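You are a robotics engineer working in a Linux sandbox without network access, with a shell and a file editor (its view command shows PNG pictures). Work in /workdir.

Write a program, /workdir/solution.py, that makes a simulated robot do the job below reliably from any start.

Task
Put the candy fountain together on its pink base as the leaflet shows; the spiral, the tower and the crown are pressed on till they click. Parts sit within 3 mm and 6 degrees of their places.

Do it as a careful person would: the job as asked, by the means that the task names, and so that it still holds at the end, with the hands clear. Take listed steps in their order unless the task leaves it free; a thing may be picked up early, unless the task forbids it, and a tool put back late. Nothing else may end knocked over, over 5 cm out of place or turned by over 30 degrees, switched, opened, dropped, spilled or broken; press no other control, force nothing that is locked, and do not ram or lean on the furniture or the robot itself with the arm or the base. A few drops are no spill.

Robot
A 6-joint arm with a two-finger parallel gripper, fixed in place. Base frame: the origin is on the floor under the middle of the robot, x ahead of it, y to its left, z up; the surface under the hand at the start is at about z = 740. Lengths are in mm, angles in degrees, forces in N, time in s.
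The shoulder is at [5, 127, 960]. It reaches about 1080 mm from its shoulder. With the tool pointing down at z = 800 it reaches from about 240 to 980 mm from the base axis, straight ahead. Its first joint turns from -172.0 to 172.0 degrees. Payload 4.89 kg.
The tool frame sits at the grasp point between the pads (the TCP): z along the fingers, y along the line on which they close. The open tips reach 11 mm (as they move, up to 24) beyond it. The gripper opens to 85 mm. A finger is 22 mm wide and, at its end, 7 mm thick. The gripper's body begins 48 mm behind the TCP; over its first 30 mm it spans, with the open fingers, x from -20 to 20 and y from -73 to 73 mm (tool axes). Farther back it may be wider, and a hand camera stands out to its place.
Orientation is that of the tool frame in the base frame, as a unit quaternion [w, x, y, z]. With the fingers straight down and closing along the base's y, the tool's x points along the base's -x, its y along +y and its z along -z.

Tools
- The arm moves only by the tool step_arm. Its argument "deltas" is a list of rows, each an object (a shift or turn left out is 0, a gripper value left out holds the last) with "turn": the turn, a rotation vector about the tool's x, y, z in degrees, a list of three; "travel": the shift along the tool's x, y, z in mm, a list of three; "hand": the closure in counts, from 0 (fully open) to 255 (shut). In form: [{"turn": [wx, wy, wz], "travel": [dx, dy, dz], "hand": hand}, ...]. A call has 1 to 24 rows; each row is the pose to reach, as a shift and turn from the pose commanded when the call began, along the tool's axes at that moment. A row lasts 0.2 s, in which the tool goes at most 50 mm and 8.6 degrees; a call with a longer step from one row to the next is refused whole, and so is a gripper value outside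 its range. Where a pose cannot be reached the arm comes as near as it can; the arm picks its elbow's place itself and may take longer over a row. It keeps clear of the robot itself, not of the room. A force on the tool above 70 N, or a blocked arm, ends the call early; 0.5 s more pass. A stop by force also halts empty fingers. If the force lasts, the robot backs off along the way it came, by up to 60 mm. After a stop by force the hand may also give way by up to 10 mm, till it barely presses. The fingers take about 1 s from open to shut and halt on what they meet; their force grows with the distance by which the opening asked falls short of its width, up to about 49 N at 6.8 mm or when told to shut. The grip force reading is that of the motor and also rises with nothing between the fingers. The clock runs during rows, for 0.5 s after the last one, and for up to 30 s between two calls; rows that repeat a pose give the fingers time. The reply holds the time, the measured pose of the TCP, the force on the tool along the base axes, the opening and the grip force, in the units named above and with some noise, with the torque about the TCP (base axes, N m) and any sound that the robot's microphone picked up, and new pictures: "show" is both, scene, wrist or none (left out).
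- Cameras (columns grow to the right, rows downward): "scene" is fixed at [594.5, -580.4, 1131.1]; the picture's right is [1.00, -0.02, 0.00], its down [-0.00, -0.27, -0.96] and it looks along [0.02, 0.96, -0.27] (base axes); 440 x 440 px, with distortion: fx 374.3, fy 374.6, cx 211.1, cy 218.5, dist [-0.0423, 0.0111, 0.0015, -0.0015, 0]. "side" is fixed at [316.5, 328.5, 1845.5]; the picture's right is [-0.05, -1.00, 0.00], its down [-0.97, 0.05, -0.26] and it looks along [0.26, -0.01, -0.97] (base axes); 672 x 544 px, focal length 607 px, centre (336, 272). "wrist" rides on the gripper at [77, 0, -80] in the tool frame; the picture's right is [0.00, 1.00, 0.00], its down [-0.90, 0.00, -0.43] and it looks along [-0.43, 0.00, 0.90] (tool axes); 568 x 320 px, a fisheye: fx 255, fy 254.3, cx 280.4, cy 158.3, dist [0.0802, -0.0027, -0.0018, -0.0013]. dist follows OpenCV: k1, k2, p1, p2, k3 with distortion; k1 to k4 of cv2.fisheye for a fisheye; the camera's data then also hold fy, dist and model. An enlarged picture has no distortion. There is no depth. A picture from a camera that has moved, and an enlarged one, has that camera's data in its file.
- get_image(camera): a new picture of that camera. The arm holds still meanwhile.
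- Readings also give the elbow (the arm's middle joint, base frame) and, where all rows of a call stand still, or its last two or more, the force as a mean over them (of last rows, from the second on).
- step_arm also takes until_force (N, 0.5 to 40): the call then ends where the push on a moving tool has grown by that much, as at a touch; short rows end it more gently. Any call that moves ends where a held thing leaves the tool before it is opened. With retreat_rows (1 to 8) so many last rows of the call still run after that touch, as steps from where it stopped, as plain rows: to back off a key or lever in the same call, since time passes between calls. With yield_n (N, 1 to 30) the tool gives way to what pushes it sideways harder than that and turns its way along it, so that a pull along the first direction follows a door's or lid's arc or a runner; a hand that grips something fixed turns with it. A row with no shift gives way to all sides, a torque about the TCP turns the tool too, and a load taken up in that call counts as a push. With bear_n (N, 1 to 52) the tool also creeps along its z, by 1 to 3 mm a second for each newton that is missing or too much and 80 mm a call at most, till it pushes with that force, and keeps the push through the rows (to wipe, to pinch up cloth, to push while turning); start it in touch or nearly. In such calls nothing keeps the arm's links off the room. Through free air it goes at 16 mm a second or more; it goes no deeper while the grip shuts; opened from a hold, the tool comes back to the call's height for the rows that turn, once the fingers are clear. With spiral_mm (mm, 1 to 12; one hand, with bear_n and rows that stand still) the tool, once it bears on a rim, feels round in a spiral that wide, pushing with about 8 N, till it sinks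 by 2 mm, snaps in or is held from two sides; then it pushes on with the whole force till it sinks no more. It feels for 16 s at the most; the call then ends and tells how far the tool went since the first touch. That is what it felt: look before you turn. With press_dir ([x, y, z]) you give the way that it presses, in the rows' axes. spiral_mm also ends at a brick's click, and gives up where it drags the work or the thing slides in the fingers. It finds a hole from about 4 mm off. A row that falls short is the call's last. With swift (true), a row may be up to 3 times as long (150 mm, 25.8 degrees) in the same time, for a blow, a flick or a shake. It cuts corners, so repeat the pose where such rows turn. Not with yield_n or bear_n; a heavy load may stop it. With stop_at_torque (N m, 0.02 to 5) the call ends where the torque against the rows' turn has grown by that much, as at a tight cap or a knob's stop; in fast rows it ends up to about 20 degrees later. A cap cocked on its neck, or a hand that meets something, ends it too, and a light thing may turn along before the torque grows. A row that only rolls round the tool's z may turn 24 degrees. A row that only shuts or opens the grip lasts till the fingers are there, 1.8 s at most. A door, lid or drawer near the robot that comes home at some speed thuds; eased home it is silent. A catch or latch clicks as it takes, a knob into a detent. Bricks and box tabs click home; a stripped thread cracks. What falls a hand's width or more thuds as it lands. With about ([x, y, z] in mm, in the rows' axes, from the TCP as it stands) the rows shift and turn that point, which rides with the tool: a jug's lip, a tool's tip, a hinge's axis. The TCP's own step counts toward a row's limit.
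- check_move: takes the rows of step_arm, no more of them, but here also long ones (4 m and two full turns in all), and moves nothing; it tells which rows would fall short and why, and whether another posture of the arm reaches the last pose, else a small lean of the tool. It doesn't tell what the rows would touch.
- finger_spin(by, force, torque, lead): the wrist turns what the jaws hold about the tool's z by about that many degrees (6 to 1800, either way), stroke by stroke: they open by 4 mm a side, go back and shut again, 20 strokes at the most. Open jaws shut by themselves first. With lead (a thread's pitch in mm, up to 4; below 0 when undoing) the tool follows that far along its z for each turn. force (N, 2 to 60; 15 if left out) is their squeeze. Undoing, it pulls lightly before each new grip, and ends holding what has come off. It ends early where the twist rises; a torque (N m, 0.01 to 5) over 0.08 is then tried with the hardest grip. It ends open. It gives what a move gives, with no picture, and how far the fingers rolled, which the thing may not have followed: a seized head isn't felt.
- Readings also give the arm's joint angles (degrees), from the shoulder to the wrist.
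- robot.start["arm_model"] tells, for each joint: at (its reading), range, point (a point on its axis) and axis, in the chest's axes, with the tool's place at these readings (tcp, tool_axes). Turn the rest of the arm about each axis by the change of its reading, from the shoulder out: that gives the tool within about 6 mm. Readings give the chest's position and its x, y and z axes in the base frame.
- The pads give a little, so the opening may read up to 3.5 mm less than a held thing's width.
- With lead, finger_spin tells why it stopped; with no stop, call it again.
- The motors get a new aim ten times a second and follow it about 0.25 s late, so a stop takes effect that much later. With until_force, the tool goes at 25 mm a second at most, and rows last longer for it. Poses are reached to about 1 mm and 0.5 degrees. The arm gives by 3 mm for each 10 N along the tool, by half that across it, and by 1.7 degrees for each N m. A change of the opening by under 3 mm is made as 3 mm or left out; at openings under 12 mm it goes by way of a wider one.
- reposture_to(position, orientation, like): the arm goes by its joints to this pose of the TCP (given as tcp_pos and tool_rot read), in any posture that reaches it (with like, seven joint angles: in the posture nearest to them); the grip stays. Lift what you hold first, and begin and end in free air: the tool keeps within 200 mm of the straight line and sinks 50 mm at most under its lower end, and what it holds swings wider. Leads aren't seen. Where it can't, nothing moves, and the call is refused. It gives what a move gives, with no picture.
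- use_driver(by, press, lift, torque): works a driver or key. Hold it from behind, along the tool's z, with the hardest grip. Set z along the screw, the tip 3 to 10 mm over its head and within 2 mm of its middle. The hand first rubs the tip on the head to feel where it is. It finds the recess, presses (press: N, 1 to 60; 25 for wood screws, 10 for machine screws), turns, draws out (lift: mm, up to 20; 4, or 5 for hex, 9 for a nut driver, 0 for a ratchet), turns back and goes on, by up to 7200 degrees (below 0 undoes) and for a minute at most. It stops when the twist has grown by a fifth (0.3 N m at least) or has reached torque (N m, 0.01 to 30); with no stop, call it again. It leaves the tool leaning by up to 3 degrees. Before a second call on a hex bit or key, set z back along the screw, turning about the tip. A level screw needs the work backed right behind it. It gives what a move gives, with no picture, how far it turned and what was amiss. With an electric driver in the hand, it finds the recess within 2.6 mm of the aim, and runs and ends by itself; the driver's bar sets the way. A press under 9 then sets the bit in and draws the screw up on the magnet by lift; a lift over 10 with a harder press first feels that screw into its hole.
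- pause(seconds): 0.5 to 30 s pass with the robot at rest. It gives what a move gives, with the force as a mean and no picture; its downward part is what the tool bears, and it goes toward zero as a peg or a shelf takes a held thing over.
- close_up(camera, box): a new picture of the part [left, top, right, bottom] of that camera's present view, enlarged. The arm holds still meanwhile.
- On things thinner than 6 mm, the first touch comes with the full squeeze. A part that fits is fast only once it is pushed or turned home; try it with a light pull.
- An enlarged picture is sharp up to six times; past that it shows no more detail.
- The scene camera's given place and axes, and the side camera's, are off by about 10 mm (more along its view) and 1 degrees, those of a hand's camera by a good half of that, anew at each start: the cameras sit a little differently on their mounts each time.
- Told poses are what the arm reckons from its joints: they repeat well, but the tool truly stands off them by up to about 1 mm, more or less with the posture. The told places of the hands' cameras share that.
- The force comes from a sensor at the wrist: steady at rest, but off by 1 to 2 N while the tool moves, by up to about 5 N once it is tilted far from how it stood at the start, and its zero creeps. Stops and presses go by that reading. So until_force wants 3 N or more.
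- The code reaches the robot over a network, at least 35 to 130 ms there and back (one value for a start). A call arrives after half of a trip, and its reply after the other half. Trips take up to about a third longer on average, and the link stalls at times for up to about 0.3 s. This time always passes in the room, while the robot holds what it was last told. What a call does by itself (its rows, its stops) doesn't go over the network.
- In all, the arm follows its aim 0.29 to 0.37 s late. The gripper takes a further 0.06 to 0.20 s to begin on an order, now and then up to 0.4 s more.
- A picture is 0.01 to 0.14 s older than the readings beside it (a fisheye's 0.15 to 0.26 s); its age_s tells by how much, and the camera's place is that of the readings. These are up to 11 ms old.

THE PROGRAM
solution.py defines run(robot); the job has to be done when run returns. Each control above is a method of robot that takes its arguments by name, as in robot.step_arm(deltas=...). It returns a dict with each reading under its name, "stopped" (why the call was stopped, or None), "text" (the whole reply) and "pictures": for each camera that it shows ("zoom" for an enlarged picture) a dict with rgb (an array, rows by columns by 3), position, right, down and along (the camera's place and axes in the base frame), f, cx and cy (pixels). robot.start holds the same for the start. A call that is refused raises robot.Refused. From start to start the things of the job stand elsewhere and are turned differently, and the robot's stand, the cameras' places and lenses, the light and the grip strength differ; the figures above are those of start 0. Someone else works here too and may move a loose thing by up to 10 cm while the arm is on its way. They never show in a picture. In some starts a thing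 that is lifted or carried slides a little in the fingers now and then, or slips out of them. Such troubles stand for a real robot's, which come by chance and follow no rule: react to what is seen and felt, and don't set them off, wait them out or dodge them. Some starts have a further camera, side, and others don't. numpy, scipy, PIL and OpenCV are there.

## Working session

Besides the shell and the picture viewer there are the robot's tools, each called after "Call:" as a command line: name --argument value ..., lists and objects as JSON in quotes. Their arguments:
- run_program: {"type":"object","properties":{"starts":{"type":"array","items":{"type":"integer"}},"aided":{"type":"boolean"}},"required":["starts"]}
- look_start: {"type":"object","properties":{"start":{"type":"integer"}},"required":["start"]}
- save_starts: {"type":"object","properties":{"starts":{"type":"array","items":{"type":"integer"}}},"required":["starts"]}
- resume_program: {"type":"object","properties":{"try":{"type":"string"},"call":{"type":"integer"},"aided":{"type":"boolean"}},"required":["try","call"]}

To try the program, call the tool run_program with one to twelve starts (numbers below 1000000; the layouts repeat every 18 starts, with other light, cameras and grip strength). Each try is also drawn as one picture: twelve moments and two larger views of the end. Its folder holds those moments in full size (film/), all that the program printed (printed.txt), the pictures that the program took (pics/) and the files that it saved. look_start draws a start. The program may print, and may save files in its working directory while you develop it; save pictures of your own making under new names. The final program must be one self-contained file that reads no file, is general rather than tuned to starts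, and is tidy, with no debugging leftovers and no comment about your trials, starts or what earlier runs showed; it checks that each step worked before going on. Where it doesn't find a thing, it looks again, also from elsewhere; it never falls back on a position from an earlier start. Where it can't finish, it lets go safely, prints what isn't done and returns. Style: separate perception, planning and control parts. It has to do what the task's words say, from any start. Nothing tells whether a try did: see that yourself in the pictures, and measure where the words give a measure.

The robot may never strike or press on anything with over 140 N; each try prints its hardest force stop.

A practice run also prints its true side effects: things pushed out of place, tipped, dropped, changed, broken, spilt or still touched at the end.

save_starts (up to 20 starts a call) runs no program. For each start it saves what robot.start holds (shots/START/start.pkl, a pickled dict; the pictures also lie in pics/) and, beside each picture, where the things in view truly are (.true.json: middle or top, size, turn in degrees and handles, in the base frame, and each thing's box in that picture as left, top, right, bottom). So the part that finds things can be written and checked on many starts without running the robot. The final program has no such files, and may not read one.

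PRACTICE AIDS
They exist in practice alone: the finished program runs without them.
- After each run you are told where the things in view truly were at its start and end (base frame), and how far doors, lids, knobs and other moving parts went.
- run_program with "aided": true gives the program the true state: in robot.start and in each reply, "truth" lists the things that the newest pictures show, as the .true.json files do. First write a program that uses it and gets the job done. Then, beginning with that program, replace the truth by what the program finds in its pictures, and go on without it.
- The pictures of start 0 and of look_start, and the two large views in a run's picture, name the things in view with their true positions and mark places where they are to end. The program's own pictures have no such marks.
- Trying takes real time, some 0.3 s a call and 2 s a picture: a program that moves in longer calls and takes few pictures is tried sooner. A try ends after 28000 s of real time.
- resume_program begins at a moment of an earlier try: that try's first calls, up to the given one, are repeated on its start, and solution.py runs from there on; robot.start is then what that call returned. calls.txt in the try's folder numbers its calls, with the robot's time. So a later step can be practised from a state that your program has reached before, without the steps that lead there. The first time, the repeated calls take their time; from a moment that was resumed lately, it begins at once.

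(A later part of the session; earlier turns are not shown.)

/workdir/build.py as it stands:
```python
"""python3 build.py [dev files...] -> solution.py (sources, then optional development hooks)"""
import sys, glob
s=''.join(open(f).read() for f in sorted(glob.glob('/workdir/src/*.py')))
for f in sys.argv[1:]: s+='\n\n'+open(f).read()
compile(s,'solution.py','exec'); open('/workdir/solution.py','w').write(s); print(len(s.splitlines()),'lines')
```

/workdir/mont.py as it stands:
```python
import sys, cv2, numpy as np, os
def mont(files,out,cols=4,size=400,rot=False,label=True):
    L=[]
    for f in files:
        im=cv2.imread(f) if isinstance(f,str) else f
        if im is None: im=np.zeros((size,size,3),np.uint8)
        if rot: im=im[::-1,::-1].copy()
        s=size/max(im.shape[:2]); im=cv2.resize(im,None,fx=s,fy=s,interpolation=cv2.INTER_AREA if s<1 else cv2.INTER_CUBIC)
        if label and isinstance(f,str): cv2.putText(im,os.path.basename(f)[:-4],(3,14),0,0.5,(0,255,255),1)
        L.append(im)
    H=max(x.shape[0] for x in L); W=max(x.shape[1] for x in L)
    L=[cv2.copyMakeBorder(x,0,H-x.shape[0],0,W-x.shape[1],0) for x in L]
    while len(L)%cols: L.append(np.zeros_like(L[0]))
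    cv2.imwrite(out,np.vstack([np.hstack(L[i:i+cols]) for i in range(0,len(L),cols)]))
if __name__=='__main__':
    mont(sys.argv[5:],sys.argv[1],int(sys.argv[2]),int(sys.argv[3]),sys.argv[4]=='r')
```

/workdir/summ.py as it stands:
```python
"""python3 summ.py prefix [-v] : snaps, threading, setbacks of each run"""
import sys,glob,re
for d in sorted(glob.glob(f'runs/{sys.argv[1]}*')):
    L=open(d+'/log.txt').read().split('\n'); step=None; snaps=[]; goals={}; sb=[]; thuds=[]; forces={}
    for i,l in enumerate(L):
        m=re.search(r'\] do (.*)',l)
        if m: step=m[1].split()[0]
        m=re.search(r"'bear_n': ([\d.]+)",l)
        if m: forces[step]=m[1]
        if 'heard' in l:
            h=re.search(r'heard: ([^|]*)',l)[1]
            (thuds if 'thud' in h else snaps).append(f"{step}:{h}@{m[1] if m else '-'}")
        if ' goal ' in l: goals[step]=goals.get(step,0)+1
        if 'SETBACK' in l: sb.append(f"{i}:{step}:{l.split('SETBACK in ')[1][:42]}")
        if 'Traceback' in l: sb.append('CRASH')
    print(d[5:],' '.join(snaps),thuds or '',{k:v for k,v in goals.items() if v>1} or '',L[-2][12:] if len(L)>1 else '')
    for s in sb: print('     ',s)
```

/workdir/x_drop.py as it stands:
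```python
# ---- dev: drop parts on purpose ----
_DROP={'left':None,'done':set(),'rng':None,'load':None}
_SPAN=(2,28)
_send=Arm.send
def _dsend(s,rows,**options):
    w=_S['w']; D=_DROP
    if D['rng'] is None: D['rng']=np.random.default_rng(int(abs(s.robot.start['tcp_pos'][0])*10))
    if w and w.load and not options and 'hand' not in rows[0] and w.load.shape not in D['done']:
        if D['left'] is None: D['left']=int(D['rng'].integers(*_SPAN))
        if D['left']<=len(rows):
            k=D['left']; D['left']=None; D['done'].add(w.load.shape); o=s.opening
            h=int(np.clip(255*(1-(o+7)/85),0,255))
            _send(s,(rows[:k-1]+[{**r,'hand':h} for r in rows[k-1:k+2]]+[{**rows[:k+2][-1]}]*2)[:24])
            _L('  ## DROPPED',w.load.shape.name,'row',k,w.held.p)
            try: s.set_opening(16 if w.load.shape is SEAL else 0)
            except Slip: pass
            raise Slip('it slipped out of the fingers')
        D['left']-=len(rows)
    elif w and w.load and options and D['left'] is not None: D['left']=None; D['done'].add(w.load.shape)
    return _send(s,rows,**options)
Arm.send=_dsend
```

```bash
cd /workdir && cat src/c_vision.py; cat dev.py
```

```text
# ======================================================================================
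# Perception: pictures, and fitting a part's edges to them
# ======================================================================================

TABLE_HEIGHT = 740.0    # as told; it is measured more closely at the fountain's base
EDGE_CONTRAST = 0.06    # a step in colour, as a share of the brightness, that counts as half an edge
Fit = namedtuple("Fit", "pose match count")


class View:
    """One picture of the hand camera.  mount is the error of its told pose: a turn (rad) and a shift."""

    def __init__(self, picture, mount, tool, opening):
        self.picture, self.tool, self.opening = picture, tool, opening
        self.rgb = cv2.GaussianBlur(np.asarray(picture["rgb"], np.float32), (0, 0), 0.7)
        self.fields = {}
        self.remount(mount)

    def remount(self, mount):
        told = Rotation.from_matrix(np.column_stack([self.picture[k] for k in ("right", "down", "along")]))
        self.R = (told * Rotation.from_rotvec(mount[:3])).as_matrix()
        self.eye = np.asarray(self.picture["position"], float) + told.apply(mount[3:])

    def project(self, points):
        return pixels((points - self.eye) @ self.R, self.picture) - 0.5

    def grain(self, point):
        """The width of a pixel at a point."""
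        return float(np.linalg.norm(point - self.eye)) / self.picture["f"]

    def frames(self, points):
        """Which points fall in the picture."""
        uv = self.project(points)
        inside = ((uv > 3) & (uv < np.array(self.rgb.shape[1::-1]) - 4)).all(axis=-1)
        return inside & (unit(points - self.eye) @ self.R[:, 2] > 0.5)

    def shows(self, points):
        """Which points fall in the picture and are not behind the robot's own hand."""
        seen = self.frames(points)
        seen[seen] = ~behind_hand(self.tool.local(points[seen]), self.tool.local(self.eye), self.opening)
        return seen

    def read(self, layer, points):
        """A layer of the picture at points in space."""
        uv = self.project(points).astype(np.float32)
        grid = uv.reshape(-1, uv.shape[-2], 2)
        found = [cv2.remap(layer, grid[k:k + 30000], None, cv2.INTER_LINEAR) for k in range(0, len(grid), 30000)]
        return np.concatenate(found).reshape(uv.shape[:-1] + layer.shape[2:])

    def edge_field(self, blur):
        """The picture's edges as vectors at twice their normals' angles, smeared by so many pixels."""
        blur = max(round(blur * 2) / 2, 0.5)
        if blur not in self.fields:
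            level = cv2.GaussianBlur(self.rgb.mean(axis=2), (0, 0), 2.0)[..., None] + 25.0
            smooth = cv2.GaussianBlur(self.rgb, (0, 0), 0.7)
            du, dv = (cv2.Sobel(smooth, cv2.CV_32F, *order) / (3 * level) for order in ((1, 0), (0, 1)))
            uu, vv, uv = (du * du).sum(axis=2), (dv * dv).sum(axis=2), (du * dv).sum(axis=2)
            field = np.dstack([uu - vv, 2 * uv]) / (uu + vv + 4 * EDGE_CONTRAST ** 2)[..., None]
            self.fields[blur] = cv2.GaussianBlur(field, (0, 0), blur)
        return self.fields[blur]


def pixels(rays, lens):
    """Where rays, given in a camera's axes, meet its picture."""
    side, depth = rays[..., :2], rays[..., 2:]
    if lens.get("model") == "fisheye":
        off_axis = np.maximum(np.linalg.norm(side, axis=-1, keepdims=True), 1e-9)
        angle = np.minimum(np.arctan2(off_axis, depth), 1.5)
        flat = side / off_axis * angle * np.polyval([*lens["dist"][3::-1], 1.0], angle ** 2)
    else:
        flat = side / np.maximum(depth, 1.0)
    return flat * [lens["f"], lens.get("fy", lens["f"])] + [lens["cx"], lens["cy"]]


def behind_hand(points, eye, opening):
    """Which points, in the tool's frame, the fingers and their links hide from the eye."""
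    hidden = np.zeros(len(points), bool)
    rays = points - eye
    rays[np.abs(rays) < 1e-9] = 1e-9
    for low, high in finger_boxes(opening):
        first, second = (low - 1.0 - eye) / rays, (high + 1.0 - eye) / rays
        enter, leave = np.minimum(first, second).max(axis=1), np.maximum(first, second).min(axis=1)
        hidden |= (enter < leave) & (enter < 1.0) & (leave > 0.0)
    return hidden


def unhidden(view, points, parts):
    """Which points a view shows, past the hand and the parts (a shape's pose by shape)."""
    seen = view.shows(points)
    for shape, pose in parts.items():
        if seen.any():
            seen[seen] = ~shape.hides(pose.local(points[seen]), pose.local(view.eye))
    return seen


def visible_edges(view, group, others):
    """The edge points of a group of parts that a view can show, with the directions along and across them."""
    found = []
    for shape, pose in group.items():
        local, runs = shape.edges(pose.local(view.eye))
        mirroring = (shape.colour == "metal") & (pose.points(local)[:, 2] < TABLE_HEIGHT + 6)
        found.append((pose.points(local[~mirroring]), runs[~mirroring] @ pose.R.T))
    points, directions = map(np.vstack, zip(*found))
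    normals = np.cross(directions, unit(points - view.eye))
    keep = unhidden(view, points, {**others, **group}) & (np.linalg.norm(normals, axis=1) > 0.15)
    return points[keep], directions[keep], unit(normals[keep])


def shift_scores(view, group, others, shifts, step):
    """How well a group's edges fall on the picture's, for each of some shifts that lie a step apart."""
    points, directions, _ = visible_edges(view, group, others)
    if len(points) < 12:
        return np.zeros(len(shifts))
    points, directions = points[::len(points) // 100 + 1], directions[::len(points) // 100 + 1]
    du, dv = unit(view.project(points + 0.1 * directions) - view.project(points)).T
    field = view.read(view.edge_field(0.5 * step / view.grain(points.mean(axis=0))), points + shifts[:, None])
    return (field[..., 0] * (dv * dv - du * du) - field[..., 1] * 2 * du * dv).mean(axis=1)


def edge_offsets(view, points, directions, normals, reach):
    """How far across each expected edge the nearest real one lies, and how sure that is (0 to 1)."""
    grain = view.grain(points.mean(axis=0))
    reach = max(reach, 1.5 * grain)
    step = max(0.8 * grain, reach / 16.0)
    offsets = around(reach + 3 * step, step)
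    line = points[:, None] + offsets[:, None] * normals[:, None]
    tone = sum(view.read(view.rgb, line + side * grain * directions[:, None]) for side in (-1.5, 0, 1.5)) / 3
    slope = np.linalg.norm(tone[:, 3:] + tone[:, 2:-1] - tone[:, 1:-2] - tone[:, :-3], axis=2) / 2
    before, here, after = slope[:, :-2], slope[:, 1:-1], slope[:, 2:]
    between = np.clip((after - before) / np.maximum(2 * here - before - after, 1e-6), -1, 1)
    places = offsets[2:-3] + 0.5 * step * (1 + between)
    contrast = here / (tone[:, 2:-3].mean(axis=2) + 25.0)
    sure = np.where((here >= before) & (here > after), contrast ** 2 / (contrast ** 2 + EDGE_CONTRAST ** 2), 0.0)
    best = (sure * np.exp(-2.0 * (places / reach) ** 2)).argmax(axis=1)
    rows = np.arange(len(points))
    return places[rows, best], sure[rows, best]


def edge_terms(view, group, others, reach):
    """The visible edge points, their normals, the offsets to the real edges and the weights of these."""
    points, directions, normals = visible_edges(view, group, others)
    if not len(points):
        return points, normals, np.zeros(0), np.zeros(0)
    offsets, sure = edge_offsets(view, points, directions, normals, reach)
    scale = 0.5 * max(reach, 1.5 * view.grain(points.mean(axis=0)))
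    return points, normals, offsets, sure / (1.0 + (offsets / scale) ** 4)


def refine(views, group, others, slack, start=2.0, axes=np.eye(3)):
    """Moves a group of parts as one till its edges lie on those in the views.

    slack: how far it is thought to be off along the three axes and round them.
    Gives the moved group, the share of its visible edges that were found, and how many were visible.
    """
    shape, pose = next(iter(group.items()))
    pivot = pose.at(shape.height / 2)
    stiffness = 1.0 / np.r_[slack[:3], np.radians(slack[3:])] ** 2
    total, weights = np.zeros(6), np.zeros(0)
    for reach in np.r_[np.geomspace(start, 0.7, 6), 0.7]:
        terms = zip(*(edge_terms(view, group, others, reach) for view in views))
        points, normals, offsets, weights = map(np.concatenate, terms)
        if len(points) < 12:
            return group, 0.0, len(points)
        rows = np.hstack([normals @ axes, np.cross(points - pivot, normals) @ axes])
        weighted = rows.T * weights / (0.5 * reach) ** 2
        change = np.linalg.solve(weighted @ rows + np.diag(stiffness), weighted @ offsets - stiffness * total)
        rotation, shift = Rotation.from_rotvec(axes @ change[3:]).as_matrix(), axes @ change[:3]
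        group = {shape: pose.turned(rotation, pivot).shifted(shift) for shape, pose in group.items()}
        total, pivot = total + change, pivot + shift
    return group, float(weights.mean()), len(weights)


def best_shift(view, group, others, shifts, step):
    """The shift that lays a group's edges best on a view's, after its score."""
    scores = shift_scores(view, group, others, shifts, step)
    return scores.max(), shifts[scores.argmax()]


def sight_shifts(view, point, across, along, step):
    """A grid of shifts that reaches so far across and along the line of sight to a point."""
    return lattice(around(across, step), around(across, step), around(along, 4 * step)) @ swing(UP, point - view.eye).T


def best_fit(view, shape, guesses, shifts, step, others, slack, axes=np.eye(3)):
    """The pose that fits a view best among some guesses, each shifted in all the given ways."""
    ranked = [(*best_shift(view, {shape: guess}, others, shifts, step), guess) for guess in guesses]
    fits = []
    for _, shift, guess in sorted(ranked, key=lambda entry: -entry[0])[:3]:
        group, match, count = refine([view], {shape: guess.shifted(shift)}, others, slack, 1.5 * step + 0.5, axes)
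        fits.append(Fit(group[shape], match, count))
    return max(fits, key=lambda fit: fit.match)


def calibrate(views, shape, pose):
    """Finds the camera's mount, and the place of an upright part, from views of it from several sides."""
    mount, first = np.zeros(6), pose.p
    doubt = np.r_[np.radians([1.0] * 3), [8.0] * 3, 20.0, 20.0, 1.5]
    for search in (16.0, 3.0, 2.0):
        normal = np.diag(doubt ** -2.0)
        pull = -np.r_[mount, pose.p - [*first[:2], TABLE_HEIGHT]] / doubt ** 2
        misses = []
        for view in views:
            view.remount(mount)
            shifts = sight_shifts(view, pose.p, search, search, 1.0)
            fit = best_fit(view, shape, [pose], shifts, 1.0, {}, np.array([5, 5, 5, 1.0, 1.0, 0.01]))
            if fit.match > 0.55:
                points, normals, offsets, weights = edge_terms(view, {shape: fit.pose}, {}, 0.7)
                offsets = offsets + ((points - pose.points(fit.pose.local(points))) * normals).sum(axis=1)
                rows = np.hstack([-np.cross(points - view.eye, normals) @ view.R, -normals @ view.R, normals])
                weighted = rows.T * weights * 60.0 / weights.sum()
                normal, pull = normal + weighted @ rows, pull + weighted @ offsets
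                misses.append(np.sqrt(np.average(offsets ** 2, weights=weights)))
        change = np.linalg.solve(normal, pull)
        mount, pose = mount + change[:6], pose.shifted(change[6:])
    return mount, pose, misses


def knob_spin(views, pose):
    """The turn of the base that puts its white knob where some views show it."""
    angles = np.arange(0, 360, 3)
    points = pose.points((KNOB[0] + 3) * heading(angles) + (KNOB[2] + 6) * UP)
    seen = np.array([unhidden(view, points, {BASE: pose}) for view in views])
    whiteness = np.array([view.read(view.rgb.min(axis=2), points[None])[0] for view in views])
    strength = (whiteness * seen).sum(axis=0) / (seen.sum(axis=0) + 0.5)
    return float(angles[ndimage.gaussian_filter1d(strength, 2.0, mode="wrap").argmax()])


def pin_spin(view, pose):
    """The turn of the basin that puts its pins where a view shows them."""
    angles = np.arange(0, 360, 2)
    points = pose.points(PIN_CIRCLE * heading(angles)[:, None] + np.arange(6, 17, 2)[:, None] * UP)
    grey = view.rgb.mean(axis=2)
    blur = 1.0 / view.grain(pose.p)
    detail = np.abs(cv2.GaussianBlur(grey, (0, 0), 0.6 * blur) - cv2.GaussianBlur(grey, (0, 0), 2.0 * blur))
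    shown = view.shows(points.reshape(-1, 3)).reshape(points.shape[:2])
    strength = (np.sqrt(view.read(detail, points)) * shown).sum(axis=1).reshape(3, -1).sum(axis=0)
    strength /= np.maximum(shown.sum(axis=1).reshape(3, -1).sum(axis=0), 1)
    return float(angles[ndimage.gaussian_filter1d(strength, 2.0, mode="wrap").argmax()])
import glob, pickle, json, os, time
from mont import mont
for _f in sorted(glob.glob('/workdir/src/*.py')): exec(compile(open(_f).read(), _f, 'exec'))
np.set_printoptions(precision=2,suppress=True,linewidth=160)
def oldview(f, mount=np.zeros(6)):
    d=pickle.load(open(f,'rb'))
    return View(d['pic'],mount,Frame(d['p'],d['R']),d['opening'])
def overlay(view, group, scale=1, text=None, others={}):
    im=np.asarray(view.picture['rgb'])[:,:,::-1].astype(np.uint8).copy()
    if scale!=1: im=cv2.resize(im,None,fx=scale,fy=scale,interpolation=cv2.INTER_CUBIC)
    if group:
        P,N,o,w=edge_terms(view,group,others,0.7)
        for u,ww in zip((view.project(P)+0.5)*scale-0.5,w): cv2.circle(im,(int(u[0]*16),int(u[1]*16)),18,(0,255,0) if ww>0.4 else (255,0,255),-1,cv2.LINE_AA,4)
    if text: cv2.putText(im,text,(3,im.shape[0]-8),0,0.7,(0,255,255),2)
    return im
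ALL={s.name:s for s in SHAPES+(PEG,)}
def loadview(run,i):
    d=pickle.load(open(f'/workdir/runs/{run}/v{i:03d}.pkl','rb'))
    pic={**d['pic'],'rgb':cv2.imdecode(d['pic']['rgb'],1)}
    v=View(pic,d['mount'],Frame(d['p'],d['R']),d['opening']); v.d=d
    v.parts={ALL[k]:Frame(*f) for k,f in d['parts'].items()}
    v.load=d['load'] and (ALL[d['load'][0]],Frame(*d['load'][1]))
    return v
def roomof(v):
    r=Room(); r.table=v.d['table']; r.parts=dict(v.parts); r.blocks=[Block(*b) for b in v.d.get('blocks',[])]; r.top=v.d.get('top') and Block(*v.d['top']); return r
def sub(p,*pairs):
    s=open(p).read()
    for a,b in pairs:
        assert s.count(a)==1,(p,a,s.count(a))
        s=s.replace(a,b)
    open(p,'w').write(s)
```

```bash
cd /workdir && sed -i '4,5d' t24.py && python3 t24.py
```

```text
large tier tilt 180 w 4.0 re 2 slant 60 [ 0. 41. 41. 41.] -> tilt 64 slant 56 [   6.   31.   41. -129.] low 15.8 3s
large tier tilt 0 w 51 re 0 slant 0 [22.  0. 90. 42.] 
large tier tilt 180 w 4.0 re 2 slant 60 [-12.  42.  43.  39.] -> tilt 64 slant 56 [  -6.   22.   37. -117.] low 15.8 2s
large tier tilt 0 w 51 re 0 slant 0 [10. -0. 90.  0.] 
medium tier tilt 180 w 4.0 re 2 slant 60 [ 1. 40. 41. 42.] -> tilt 64 slant 56 [   6.   31.   41. -129.] low 6.1 3s
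medium tier tilt 0 w 45 re 0 slant 0 [22.  0. 90. 42.] 
medium tier tilt 180 w 4.0 re 2 slant 60 [-11.  42.  42.  39.] -> tilt 64 slant 56 [  -6.   22.   37. -117.] low 6.1 2s
medium tier tilt 0 w 45 re 0 slant 0 [10. -0. 90.  0.] 
small tier tilt 180 w 4.0 re 2 slant 60 [ 1. 40. 41. 42.] -> tilt 64 slant 56 [   5.   32.   41. -129.] low -3.8 3s
small tier tilt 129 w 4.0 re 2 slant 9 [ 24.  -1.  99. -96.] -> tilt 64 slant 56 [   3.   10.   35. -103.] low -3.8 5s
small tier tilt 129 w 4.0 re 2 slant 9 [ 25.   2.  99. -75.] -> tilt 64 slant 56 [   2.   12.   35. -104.] low -3.8 4s
small tier tilt 180 w 4.0 re 2 slant 60 [-11.  42.  42.  40.] -> tilt 64 slant 56 [  -6.   22.   37. -117.] low -3.8 3s
small tier tilt 129 w 39 re 2 slant 39 [ 23.  10. 128. -74.] -> tilt 64 slant 26 [  3.  -6.  65. -76.] low 32.9 1s
small tier tilt 129 w 4.0 re 2 slant 9 [ 13.   4.  99. -67.] -> tilt 64 slant 56 [ -8.  -4.  34. -86.] low -3.8 3s
guide tilt 180 w 32 re 2 slant 45 [ 20. -45.  90.   0.] -> tilt 90 slant 45 [ 3.  7. 45. 81.] low -1.8 3s
guide tilt 90 w 32 re 1 slant 46 [ 32.  28. 128. -63.] -> tilt 0 slant 45 [   6.   29.   54. -134.] low 0.0 0s
guide tilt 0 w 32 re 0 slant 0 [19.  0. 90. -1.] 
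guide tilt 180 w 32 re 2 slant 45 [  6. -45.  95.   5.] -> tilt 90 slant 45 [  23.  -25.  129. -126.] low -1.8 1s
guide tilt 90 w 32 re 1 slant 46 [-1. 34. 57. 25.] -> tilt 0 slant 45 [  -1.   33.   57. -140.] low -0.0 0s
guide tilt 0 w 32 re 0 slant 0 [10.  0. 90.  0.] 
crown tilt 180 w 39 re 2 slant 45 [ 20. -45.  90.   0.] -> tilt 76 slant 59 [  3. -42.  44. 141.] low 1.7 2s
crown tilt 76 w 54 re 1 slant 32 [ 27.  23. 113. -23.] -> tilt 0 slant 45 [ 15. -44.  80. -11.] low 19.0 1s
crown tilt 0 w 54 re 0 slant 0 [19.  0. 90. -1.] 
crown tilt 180 w 39 re 2 slant 45 [  6. -45.  95.   5.] -> tilt 76 slant 59 [ -6. -34.  38. 131.] low 1.7 1s
crown tilt 76 w 54 re 1 slant 35 [ 21.  17. 121. -24.] -> tilt 0 slant 45 [ 23.  13. 133. 109.] low 20.1 0s
crown tilt 0 w 54 re 0 slant 0 [10.  0. 90.  0.] 
```

```bash
cd /workdir && python3 build.py x_hook.py
```

```text
2101 lines
```

Call:
run_program --starts '[306,313,315,316,317,318,321,322]' --aided true

```text
start 306: the program ran to its end; ended at 642 s after 328 calls; force stops 0; side effects: none; picture: runs/031_start306/film.png
truly, at the start (base frame, mm): fountain base middle [583.0, 381.0, 787.0], turned -45.0 degrees; fountain basin middle [480.0, 559.0, 758.0], turned 36.0 degrees; spindle seal middle [411.0, 379.0, 744.0], turned 42.0 degrees; large tier middle [745.0, 261.0, 756.0], turned -36.0 degrees; medium tier middle [672.0, 108.0, 754.0], turned -77.0 degrees; small tier middle [840.0, 119.0, 753.0], turned 132.0 degrees; spiral guide middle [853.0, 309.0, 748.0], turned -9.0 degrees; spiral feeder middle [278.0, 518.0, 808.0], turned -27.0 degrees; fountain tower middle [445.0, 789.0, 765.0], turned 75.0 degrees; fountain crown middle [936.0, 165.0, 756.0], turned -4.0 degrees
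truly, at the end (base frame, mm): fountain base middle [583.0, 381.0, 787.0], turned -45.0 degrees; fountain basin middle [586.0, 384.0, 810.0], turned 6.0 degrees; spindle seal middle [586.0, 385.0, 813.0], turned 43.0 degrees; large tier middle [586.0, 384.0, 841.0], turned -21.0 degrees; medium tier middle [586.0, 384.0, 869.0], turned -47.0 degrees; small tier middle [586.0, 384.0, 894.0], turned 162.0 degrees; spiral guide middle [586.0, 384.0, 924.0], turned 7.0 degrees; spiral feeder middle [586.0, 384.0, 873.0], turned -56.0 degrees; fountain tower middle [586.0, 384.0, 859.0], turned -30.0 degrees; fountain crown middle [586.0, 384.0, 930.0], turned 25.0 degrees; leaflet middle [746.0, 662.0, 873.0], turned -42.0 degrees; drying peg middle [278.0, 518.0, 753.0], turned -27.0 degrees
The fountain is put together.

start 313: the program ran to its end; ended at 706 s after 367 calls; force stops 0; side effects: none; picture: runs/031_start313/film.png
truly, at the start (base frame, mm): fountain base middle [355.0, 479.0, 787.0], turned 46.0 degrees; fountain basin middle [474.0, 615.0, 758.0], turned 135.0 degrees; spindle seal middle [490.0, 395.0, 744.0], turned 131.0 degrees; large tier middle [620.0, 469.0, 756.0], turned -94.0 degrees; medium tier middle [725.0, 279.0, 754.0], turned 172.0 degrees; small tier middle [814.0, 383.0, 753.0], turned 62.0 degrees; spiral guide middle [790.0, 181.0, 748.0], turned 116.0 degrees; spiral feeder middle [231.0, 611.0, 808.0], turned -75.0 degrees; fountain tower middle [399.0, 770.0, 765.0], turned 119.0 degrees; fountain crown middle [907.0, 208.0, 756.0], turned -90.0 degrees
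truly, at the end (base frame, mm): fountain base middle [355.0, 479.0, 787.0], turned 46.0 degrees; fountain basin middle [352.0, 483.0, 810.0], turned 135.0 degrees; spindle seal middle [353.0, 482.0, 813.0], turned 143.0 degrees; large tier middle [352.0, 482.0, 841.0], turned -79.0 degrees; medium tier middle [352.0, 483.0, 869.0], turned -158.0 degrees; small tier middle [352.0, 483.0, 894.0], turned 90.0 degrees; spiral guide middle [352.0, 482.0, 924.0], turned 155.0 degrees; spiral feeder middle [353.0, 482.0, 873.0], turned -91.0 degrees; fountain tower middle [352.0, 483.0, 859.0], turned -13.0 degrees; fountain crown middle [352.0, 483.0, 930.0], turned -47.0 degrees; drying peg middle [231.0, 611.0, 753.0], turned -75.0 degrees
Tower: it is gone from the fingers.
Tower: it slipped out of the fingers.
The fountain is put together.

start 315: the program ran to its end; ended at 644 s after 340 calls; force stops 0; side effects: none; picture: runs/031_start315/film.png
truly, at the start (base frame, mm): fountain base middle [589.0, 372.0, 787.0], turned -43.0 degrees; fountain basin middle [429.0, 497.0, 758.0], turned 45.0 degrees; spindle seal middle [238.0, 511.0, 744.0], turned 171.0 degrees; large tier middle [737.0, 289.0, 756.0], turned -132.0 degrees; medium tier middle [613.0, 173.0, 754.0], turned 167.0 degrees; small tier middle [860.0, 119.0, 753.0], turned -20.0 degrees; spiral guide middle [729.0, 129.0, 748.0], turned 110.0 degrees; spiral feeder middle [299.0, 609.0, 808.0], turned -39.0 degrees; fountain tower middle [399.0, 699.0, 765.0], turned 143.0 degrees; fountain crown middle [697.0, 28.0, 756.0], turned -55.0 degrees
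truly, at the end (base frame, mm): fountain base middle [589.0, 372.0, 787.0], turned -43.0 degrees; fountain basin middle [592.0, 375.0, 810.0], turned 6.0 degrees; spindle seal middle [592.0, 375.0, 813.0], turned 140.0 degrees; large tier middle [592.0, 375.0, 841.0], turned -118.0 degrees; medium tier middle [593.0, 375.0, 869.0], turned -178.0 degrees; small tier middle [592.0, 376.0, 894.0], turned 11.0 degrees; spiral guide middle [592.0, 375.0, 924.0], turned 139.0 degrees; spiral feeder middle [591.0, 375.0, 873.0], turned -71.0 degrees; fountain tower middle [592.0, 375.0, 859.0], turned -175.0 degrees; fountain crown middle [592.0, 375.0, 930.0], turned -25.0 degrees; leaflet middle [804.0, 513.0, 873.0], turned -48.0 degrees
Basin: it is no longer where it was.
The fountain is put together.

start 316: the program ran to its end; ended at 881 s after 466 calls; force stops 0; side effects: none; picture: runs/031_start316/film.png
truly, at the start (base frame, mm): fountain base middle [487.0, 451.0, 787.0], turned -135.0 degrees; fountain basin middle [343.0, 312.0, 758.0], turned -152.0 degrees; spindle seal middle [298.0, 635.0, 744.0], turned 145.0 degrees; large tier middle [648.0, 300.0, 756.0], turned 58.0 degrees; medium tier middle [712.0, 147.0, 754.0], turned 66.0 degrees; small tier middle [479.0, 202.0, 753.0], turned 95.0 degrees; spiral guide middle [611.0, 97.0, 748.0], turned 54.0 degrees; spiral feeder middle [268.0, 459.0, 808.0], turned -32.0 degrees; fountain tower middle [444.0, 749.0, 765.0], turned -142.0 degrees; fountain crown middle [670.0, -5.0, 756.0], turned 130.0 degrees; drying peg middle [268.0, 459.0, 753.0], turned -32.0 degrees
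truly, at the end (base frame, mm): fountain base middle [487.0, 451.0, 787.0], turned -135.0 degrees; fountain basin middle [490.0, 448.0, 810.0], turned -145.0 degrees; spindle seal middle [491.0, 449.0, 813.0], turned 103.0 degrees; large tier middle [490.0, 448.0, 841.0], turned 72.0 degrees; medium tier middle [489.0, 448.0, 869.0], turned 96.0 degrees; small tier middle [490.0, 448.0, 894.0], turned 125.0 degrees; spiral guide middle [490.0, 448.0, 924.0], turned 83.0 degrees; spiral feeder middle [490.0, 448.0, 873.0], turned -46.0 degrees; fountain tower middle [490.0, 448.0, 859.0], turned 27.0 degrees; fountain crown middle [490.0, 448.0, 930.0], turned 179.0 degrees; drying peg middle [268.0, 459.0, 753.0], turned -32.0 degrees; leaflet middle [726.0, 563.0, 873.0], turned -45.0 degrees
Seal: it slipped out of the fingers.
Seal: it slipped out of the fingers.
Tower: it slipped out of the fingers.
Tower: it slipped out of the fingers.
The fountain is put together.

start 317: the program ran to its end; ended at 666 s after 358 calls; force stops 0; side effects: none; picture: runs/031_start317/film.png
truly, at the start (base frame, mm): fountain base middle [574.0, 507.0, 787.0], turned -47.0 degrees; fountain basin middle [380.0, 584.0, 758.0], turned -165.0 degrees; spindle seal middle [229.0, 641.0, 744.0], turned 126.0 degrees; large tier middle [791.0, 431.0, 756.0], turned -29.0 degrees; medium tier middle [649.0, 358.0, 754.0], turned -36.0 degrees; small tier middle [803.0, 152.0, 753.0], turned -155.0 degrees; spiral guide middle [486.0, 401.0, 748.0], turned 58.0 degrees; spiral feeder middle [311.0, 743.0, 808.0], turned -44.0 degrees; fountain tower middle [315.0, 861.0, 765.0], turned 39.0 degrees; fountain crown middle [876.0, 295.0, 756.0],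 turned -56.0 degrees
truly, at the end (base frame, mm): fountain base middle [574.0, 507.0, 787.0], turned -47.0 degrees; fountain basin middle [578.0, 510.0, 810.0], turned -171.0 degrees; spindle seal middle [577.0, 509.0, 813.0], turned 97.0 degrees; large tier middle [578.0, 511.0, 841.0], turned -15.0 degrees; medium tier middle [579.0, 510.0, 869.0], turned -21.0 degrees; small tier middle [578.0, 510.0, 894.0], turned -125.0 degrees; spiral guide middle [578.0, 510.0, 924.0], turned 58.0 degrees; spiral feeder middle [577.0, 510.0, 873.0], turned -73.0 degrees; fountain tower middle [578.0, 510.0, 859.0], turned -137.0 degrees; fountain crown middle [578.0, 510.0, 930.0], turned 118.0 degrees; leaflet middle [749.0, 784.0, 873.0], turned -44.0 degrees
Crown: it slipped out of the fingers.
The fountain is put together.

start 318: the program ran to its end; ended at 581 s after 316 calls; force stops 0; side effects: none; picture: runs/031_start318/film.png
truly, at the start (base frame, mm): fountain base middle [589.0, 385.0, 787.0], turned -149.0 degrees; fountain basin middle [481.0, 570.0, 758.0], turned -40.0 degrees; spindle seal middle [520.0, 252.0, 744.0], turned -53.0 degrees; large tier middle [764.0, 290.0, 756.0], turned -53.0 degrees; medium tier middle [654.0, 212.0, 754.0], turned -44.0 degrees; small tier middle [795.0, 86.0, 753.0], turned 160.0 degrees; spiral guide middle [699.0, 112.0, 748.0], turned -122.0 degrees; spiral feeder middle [389.0, 674.0, 808.0], turned -26.0 degrees; fountain tower middle [323.0, 449.0, 765.0], turned 111.0 degrees; fountain crown middle [860.0, 172.0, 756.0], turned 129.0 degrees
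truly, at the end (base frame, mm): fountain base middle [589.0, 385.0, 787.0], turned -149.0 degrees; fountain basin middle [591.0, 381.0, 810.0], turned -56.0 degrees; spindle seal middle [591.0, 381.0, 813.0], turned -53.0 degrees; large tier middle [591.0, 382.0, 841.0], turned -36.0 degrees; medium tier middle [591.0, 381.0, 869.0], turned -29.0 degrees; small tier middle [591.0, 381.0, 894.0], turned -170.0 degrees; spiral guide middle [591.0, 381.0, 924.0], turned -92.0 degrees; spiral feeder middle [591.0, 381.0, 873.0], turned -56.0 degrees; fountain tower middle [591.0, 381.0, 859.0], turned -96.0 degrees; fountain crown middle [591.0, 381.0, 930.0], turned 159.0 degrees; leaflet middle [851.0, 535.0, 873.0], turned -56.0 degrees
The fountain is put together.

start 321: the program ran to its end; ended at 589 s after 331 calls; force stops 0; side effects: none; picture: runs/031_start321/film.png
truly, at the start (base frame, mm): fountain base middle [552.0, 423.0, 787.0], turned -50.0 degrees; fountain basin middle [450.0, 602.0, 758.0], turned -51.0 degrees; spindle seal middle [445.0, 361.0, 744.0], turned 141.0 degrees; large tier middle [669.0, 298.0, 756.0], turned -20.0 degrees; medium tier middle [742.0, 51.0, 754.0], turned -58.0 degrees; small tier middle [511.0, 236.0, 753.0], turned -75.0 degrees; spiral guide middle [812.0, 200.0, 748.0], turned -77.0 degrees; spiral feeder middle [249.0, 589.0, 808.0], turned -42.0 degrees; fountain tower middle [345.0, 389.0, 765.0], turned -178.0 degrees; fountain crown middle [885.0, 312.0, 756.0], turned 87.0 degrees
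truly, at the end (base frame, mm): fountain base middle [552.0, 423.0, 787.0], turned -50.0 degrees; fountain basin middle [555.0, 426.0, 810.0], turned -66.0 degrees; spindle seal middle [555.0, 425.0, 813.0], turned 107.0 degrees; large tier middle [556.0, 426.0, 841.0], turned -7.0 degrees; medium tier middle [555.0, 426.0, 869.0], turned -28.0 degrees; small tier middle [555.0, 426.0, 894.0], turned -60.0 degrees; spiral guide middle [556.0, 426.0, 924.0], turned -62.0 degrees; spiral feeder middle [555.0, 426.0, 873.0], turned -73.0 degrees; fountain tower middle [555.0, 426.0, 859.0], turned 147.0 degrees; fountain crown middle [555.0, 426.0, 930.0], turned 102.0 degrees; leaflet middle [758.0, 653.0, 873.0], turned -46.0 degrees
Seal: it slipped out of the fingers.
The fountain is put together.

start 322: the program ran to its end; ended at 583 s after 319 calls; force stops 0; side effects: none; picture: runs/031_start322/film.png
truly, at the start (base frame, mm): fountain base middle [588.0, 618.0, 787.0], turned -21.0 degrees; fountain basin middle [397.0, 695.0, 758.0], turned -47.0 degrees; spindle seal middle [528.0, 491.0, 744.0], turned -42.0 degrees; large tier middle [728.0, 481.0, 756.0], turned -55.0 degrees; medium tier middle [611.0, 398.0, 754.0], turned -46.0 degrees; small tier middle [774.0, 273.0, 753.0], turned 82.0 degrees; spiral guide middle [584.0, 250.0, 748.0], turned -124.0 degrees; spiral feeder middle [249.0, 778.0, 808.0], turned -53.0 degrees; fountain tower middle [325.0, 563.0, 765.0], turned -54.0 degrees; fountain crown middle [515.0, 346.0, 756.0], turned -98.0 degrees; drying peg middle [249.0, 778.0, 753.0], turned -53.0 degrees
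truly, at the end (base frame, mm): fountain base middle [588.0, 618.0, 787.0], turned -21.0 degrees; fountain basin middle [589.0, 622.0, 810.0], turned -63.0 degrees; spindle seal middle [590.0, 622.0, 813.0], turned -28.0 degrees; large tier middle [589.0, 622.0, 841.0], turned -40.0 degrees; medium tier middle [588.0, 622.0, 869.0], turned -31.0 degrees; small tier middle [588.0, 622.0, 894.0], turned 116.0 degrees; spiral guide middle [589.0, 622.0, 924.0], turned -97.0 degrees; spiral feeder middle [590.0, 622.0, 873.0], turned -83.0 degrees; fountain tower middle [589.0, 622.0, 859.0], turned 145.0 degrees; fountain crown middle [589.0, 622.0, 930.0], turned -86.0 degrees; leaflet middle [813.0, 725.0, 873.0], turned -49.0 degrees
Tower: it is no longer where it was.
The fountain is put together.
```

```bash
cd /workdir && python3 summ.py 031
```

```text
031_start306 spiral:snap@24.0 tower:snap@26 crown:snap@26    real time 962 cpu 45 views 103
031_start313 spiral:snap@24.0 tower:snap@36 crown:snap@36  {'seal': 2}  real time 1035 cpu 59 views 111
      124:tower:set_down it is gone from the fingers
      135:tower:take it slipped out of the fingers
031_start315 spiral:snap@24.0 tower:snap@36 crown:snap@16    real time 946 cpu 46 views 110
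      37:basin:take it is no longer where it was
031_start316 spiral:snap@24.0 tower:snap@36 crown:snap@36  {'seal': 4}  real time 1285 cpu 78 views 138
      67:seal:take it slipped out of the fingers
      80:seal:take it slipped out of the fingers
      178:tower:put_on it slipped out of the fingers
      205:tower:take it slipped out of the fingers
031_start317 spiral:snap@24.0 tower:snap@26.0 crown:snap@36    real time 960 cpu 52 views 110
      206:crown:put_on it slipped out of the fingers
031_start318 spiral:snap@24.0 tower:snap@26.0 crown:snap@36    real time 856 cpu 38 views 101
031_start321 spiral:snap@24.0 tower:snap@36 crown:snap@26 ['seal:thud@-']   real time 879 cpu 39 views 105
      56:seal:put_on it slipped out of the fingers
031_start322 spiral:snap@24.0 tower:snap@26.0 crown:snap@26    real time 853 cpu 43 views 106
      100:tower:take it is no longer where it was
```

View /workdir/runs/031_start316/film.png

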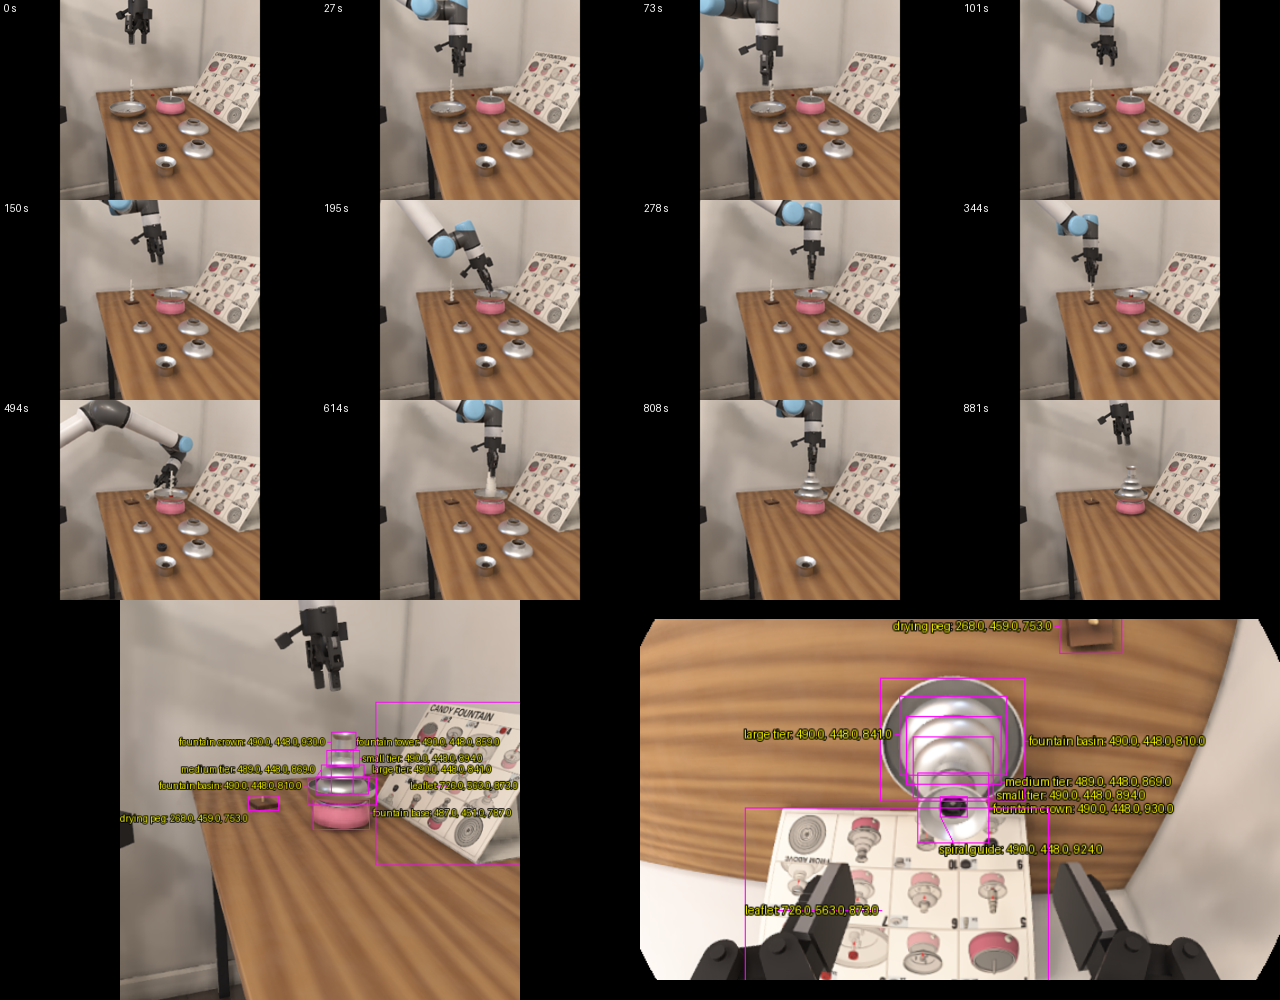

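```bash
cd /workdir && cp -r src src_031 && python3 build.py x_hook.py x_drop.py
```

```text
2124 lines
```

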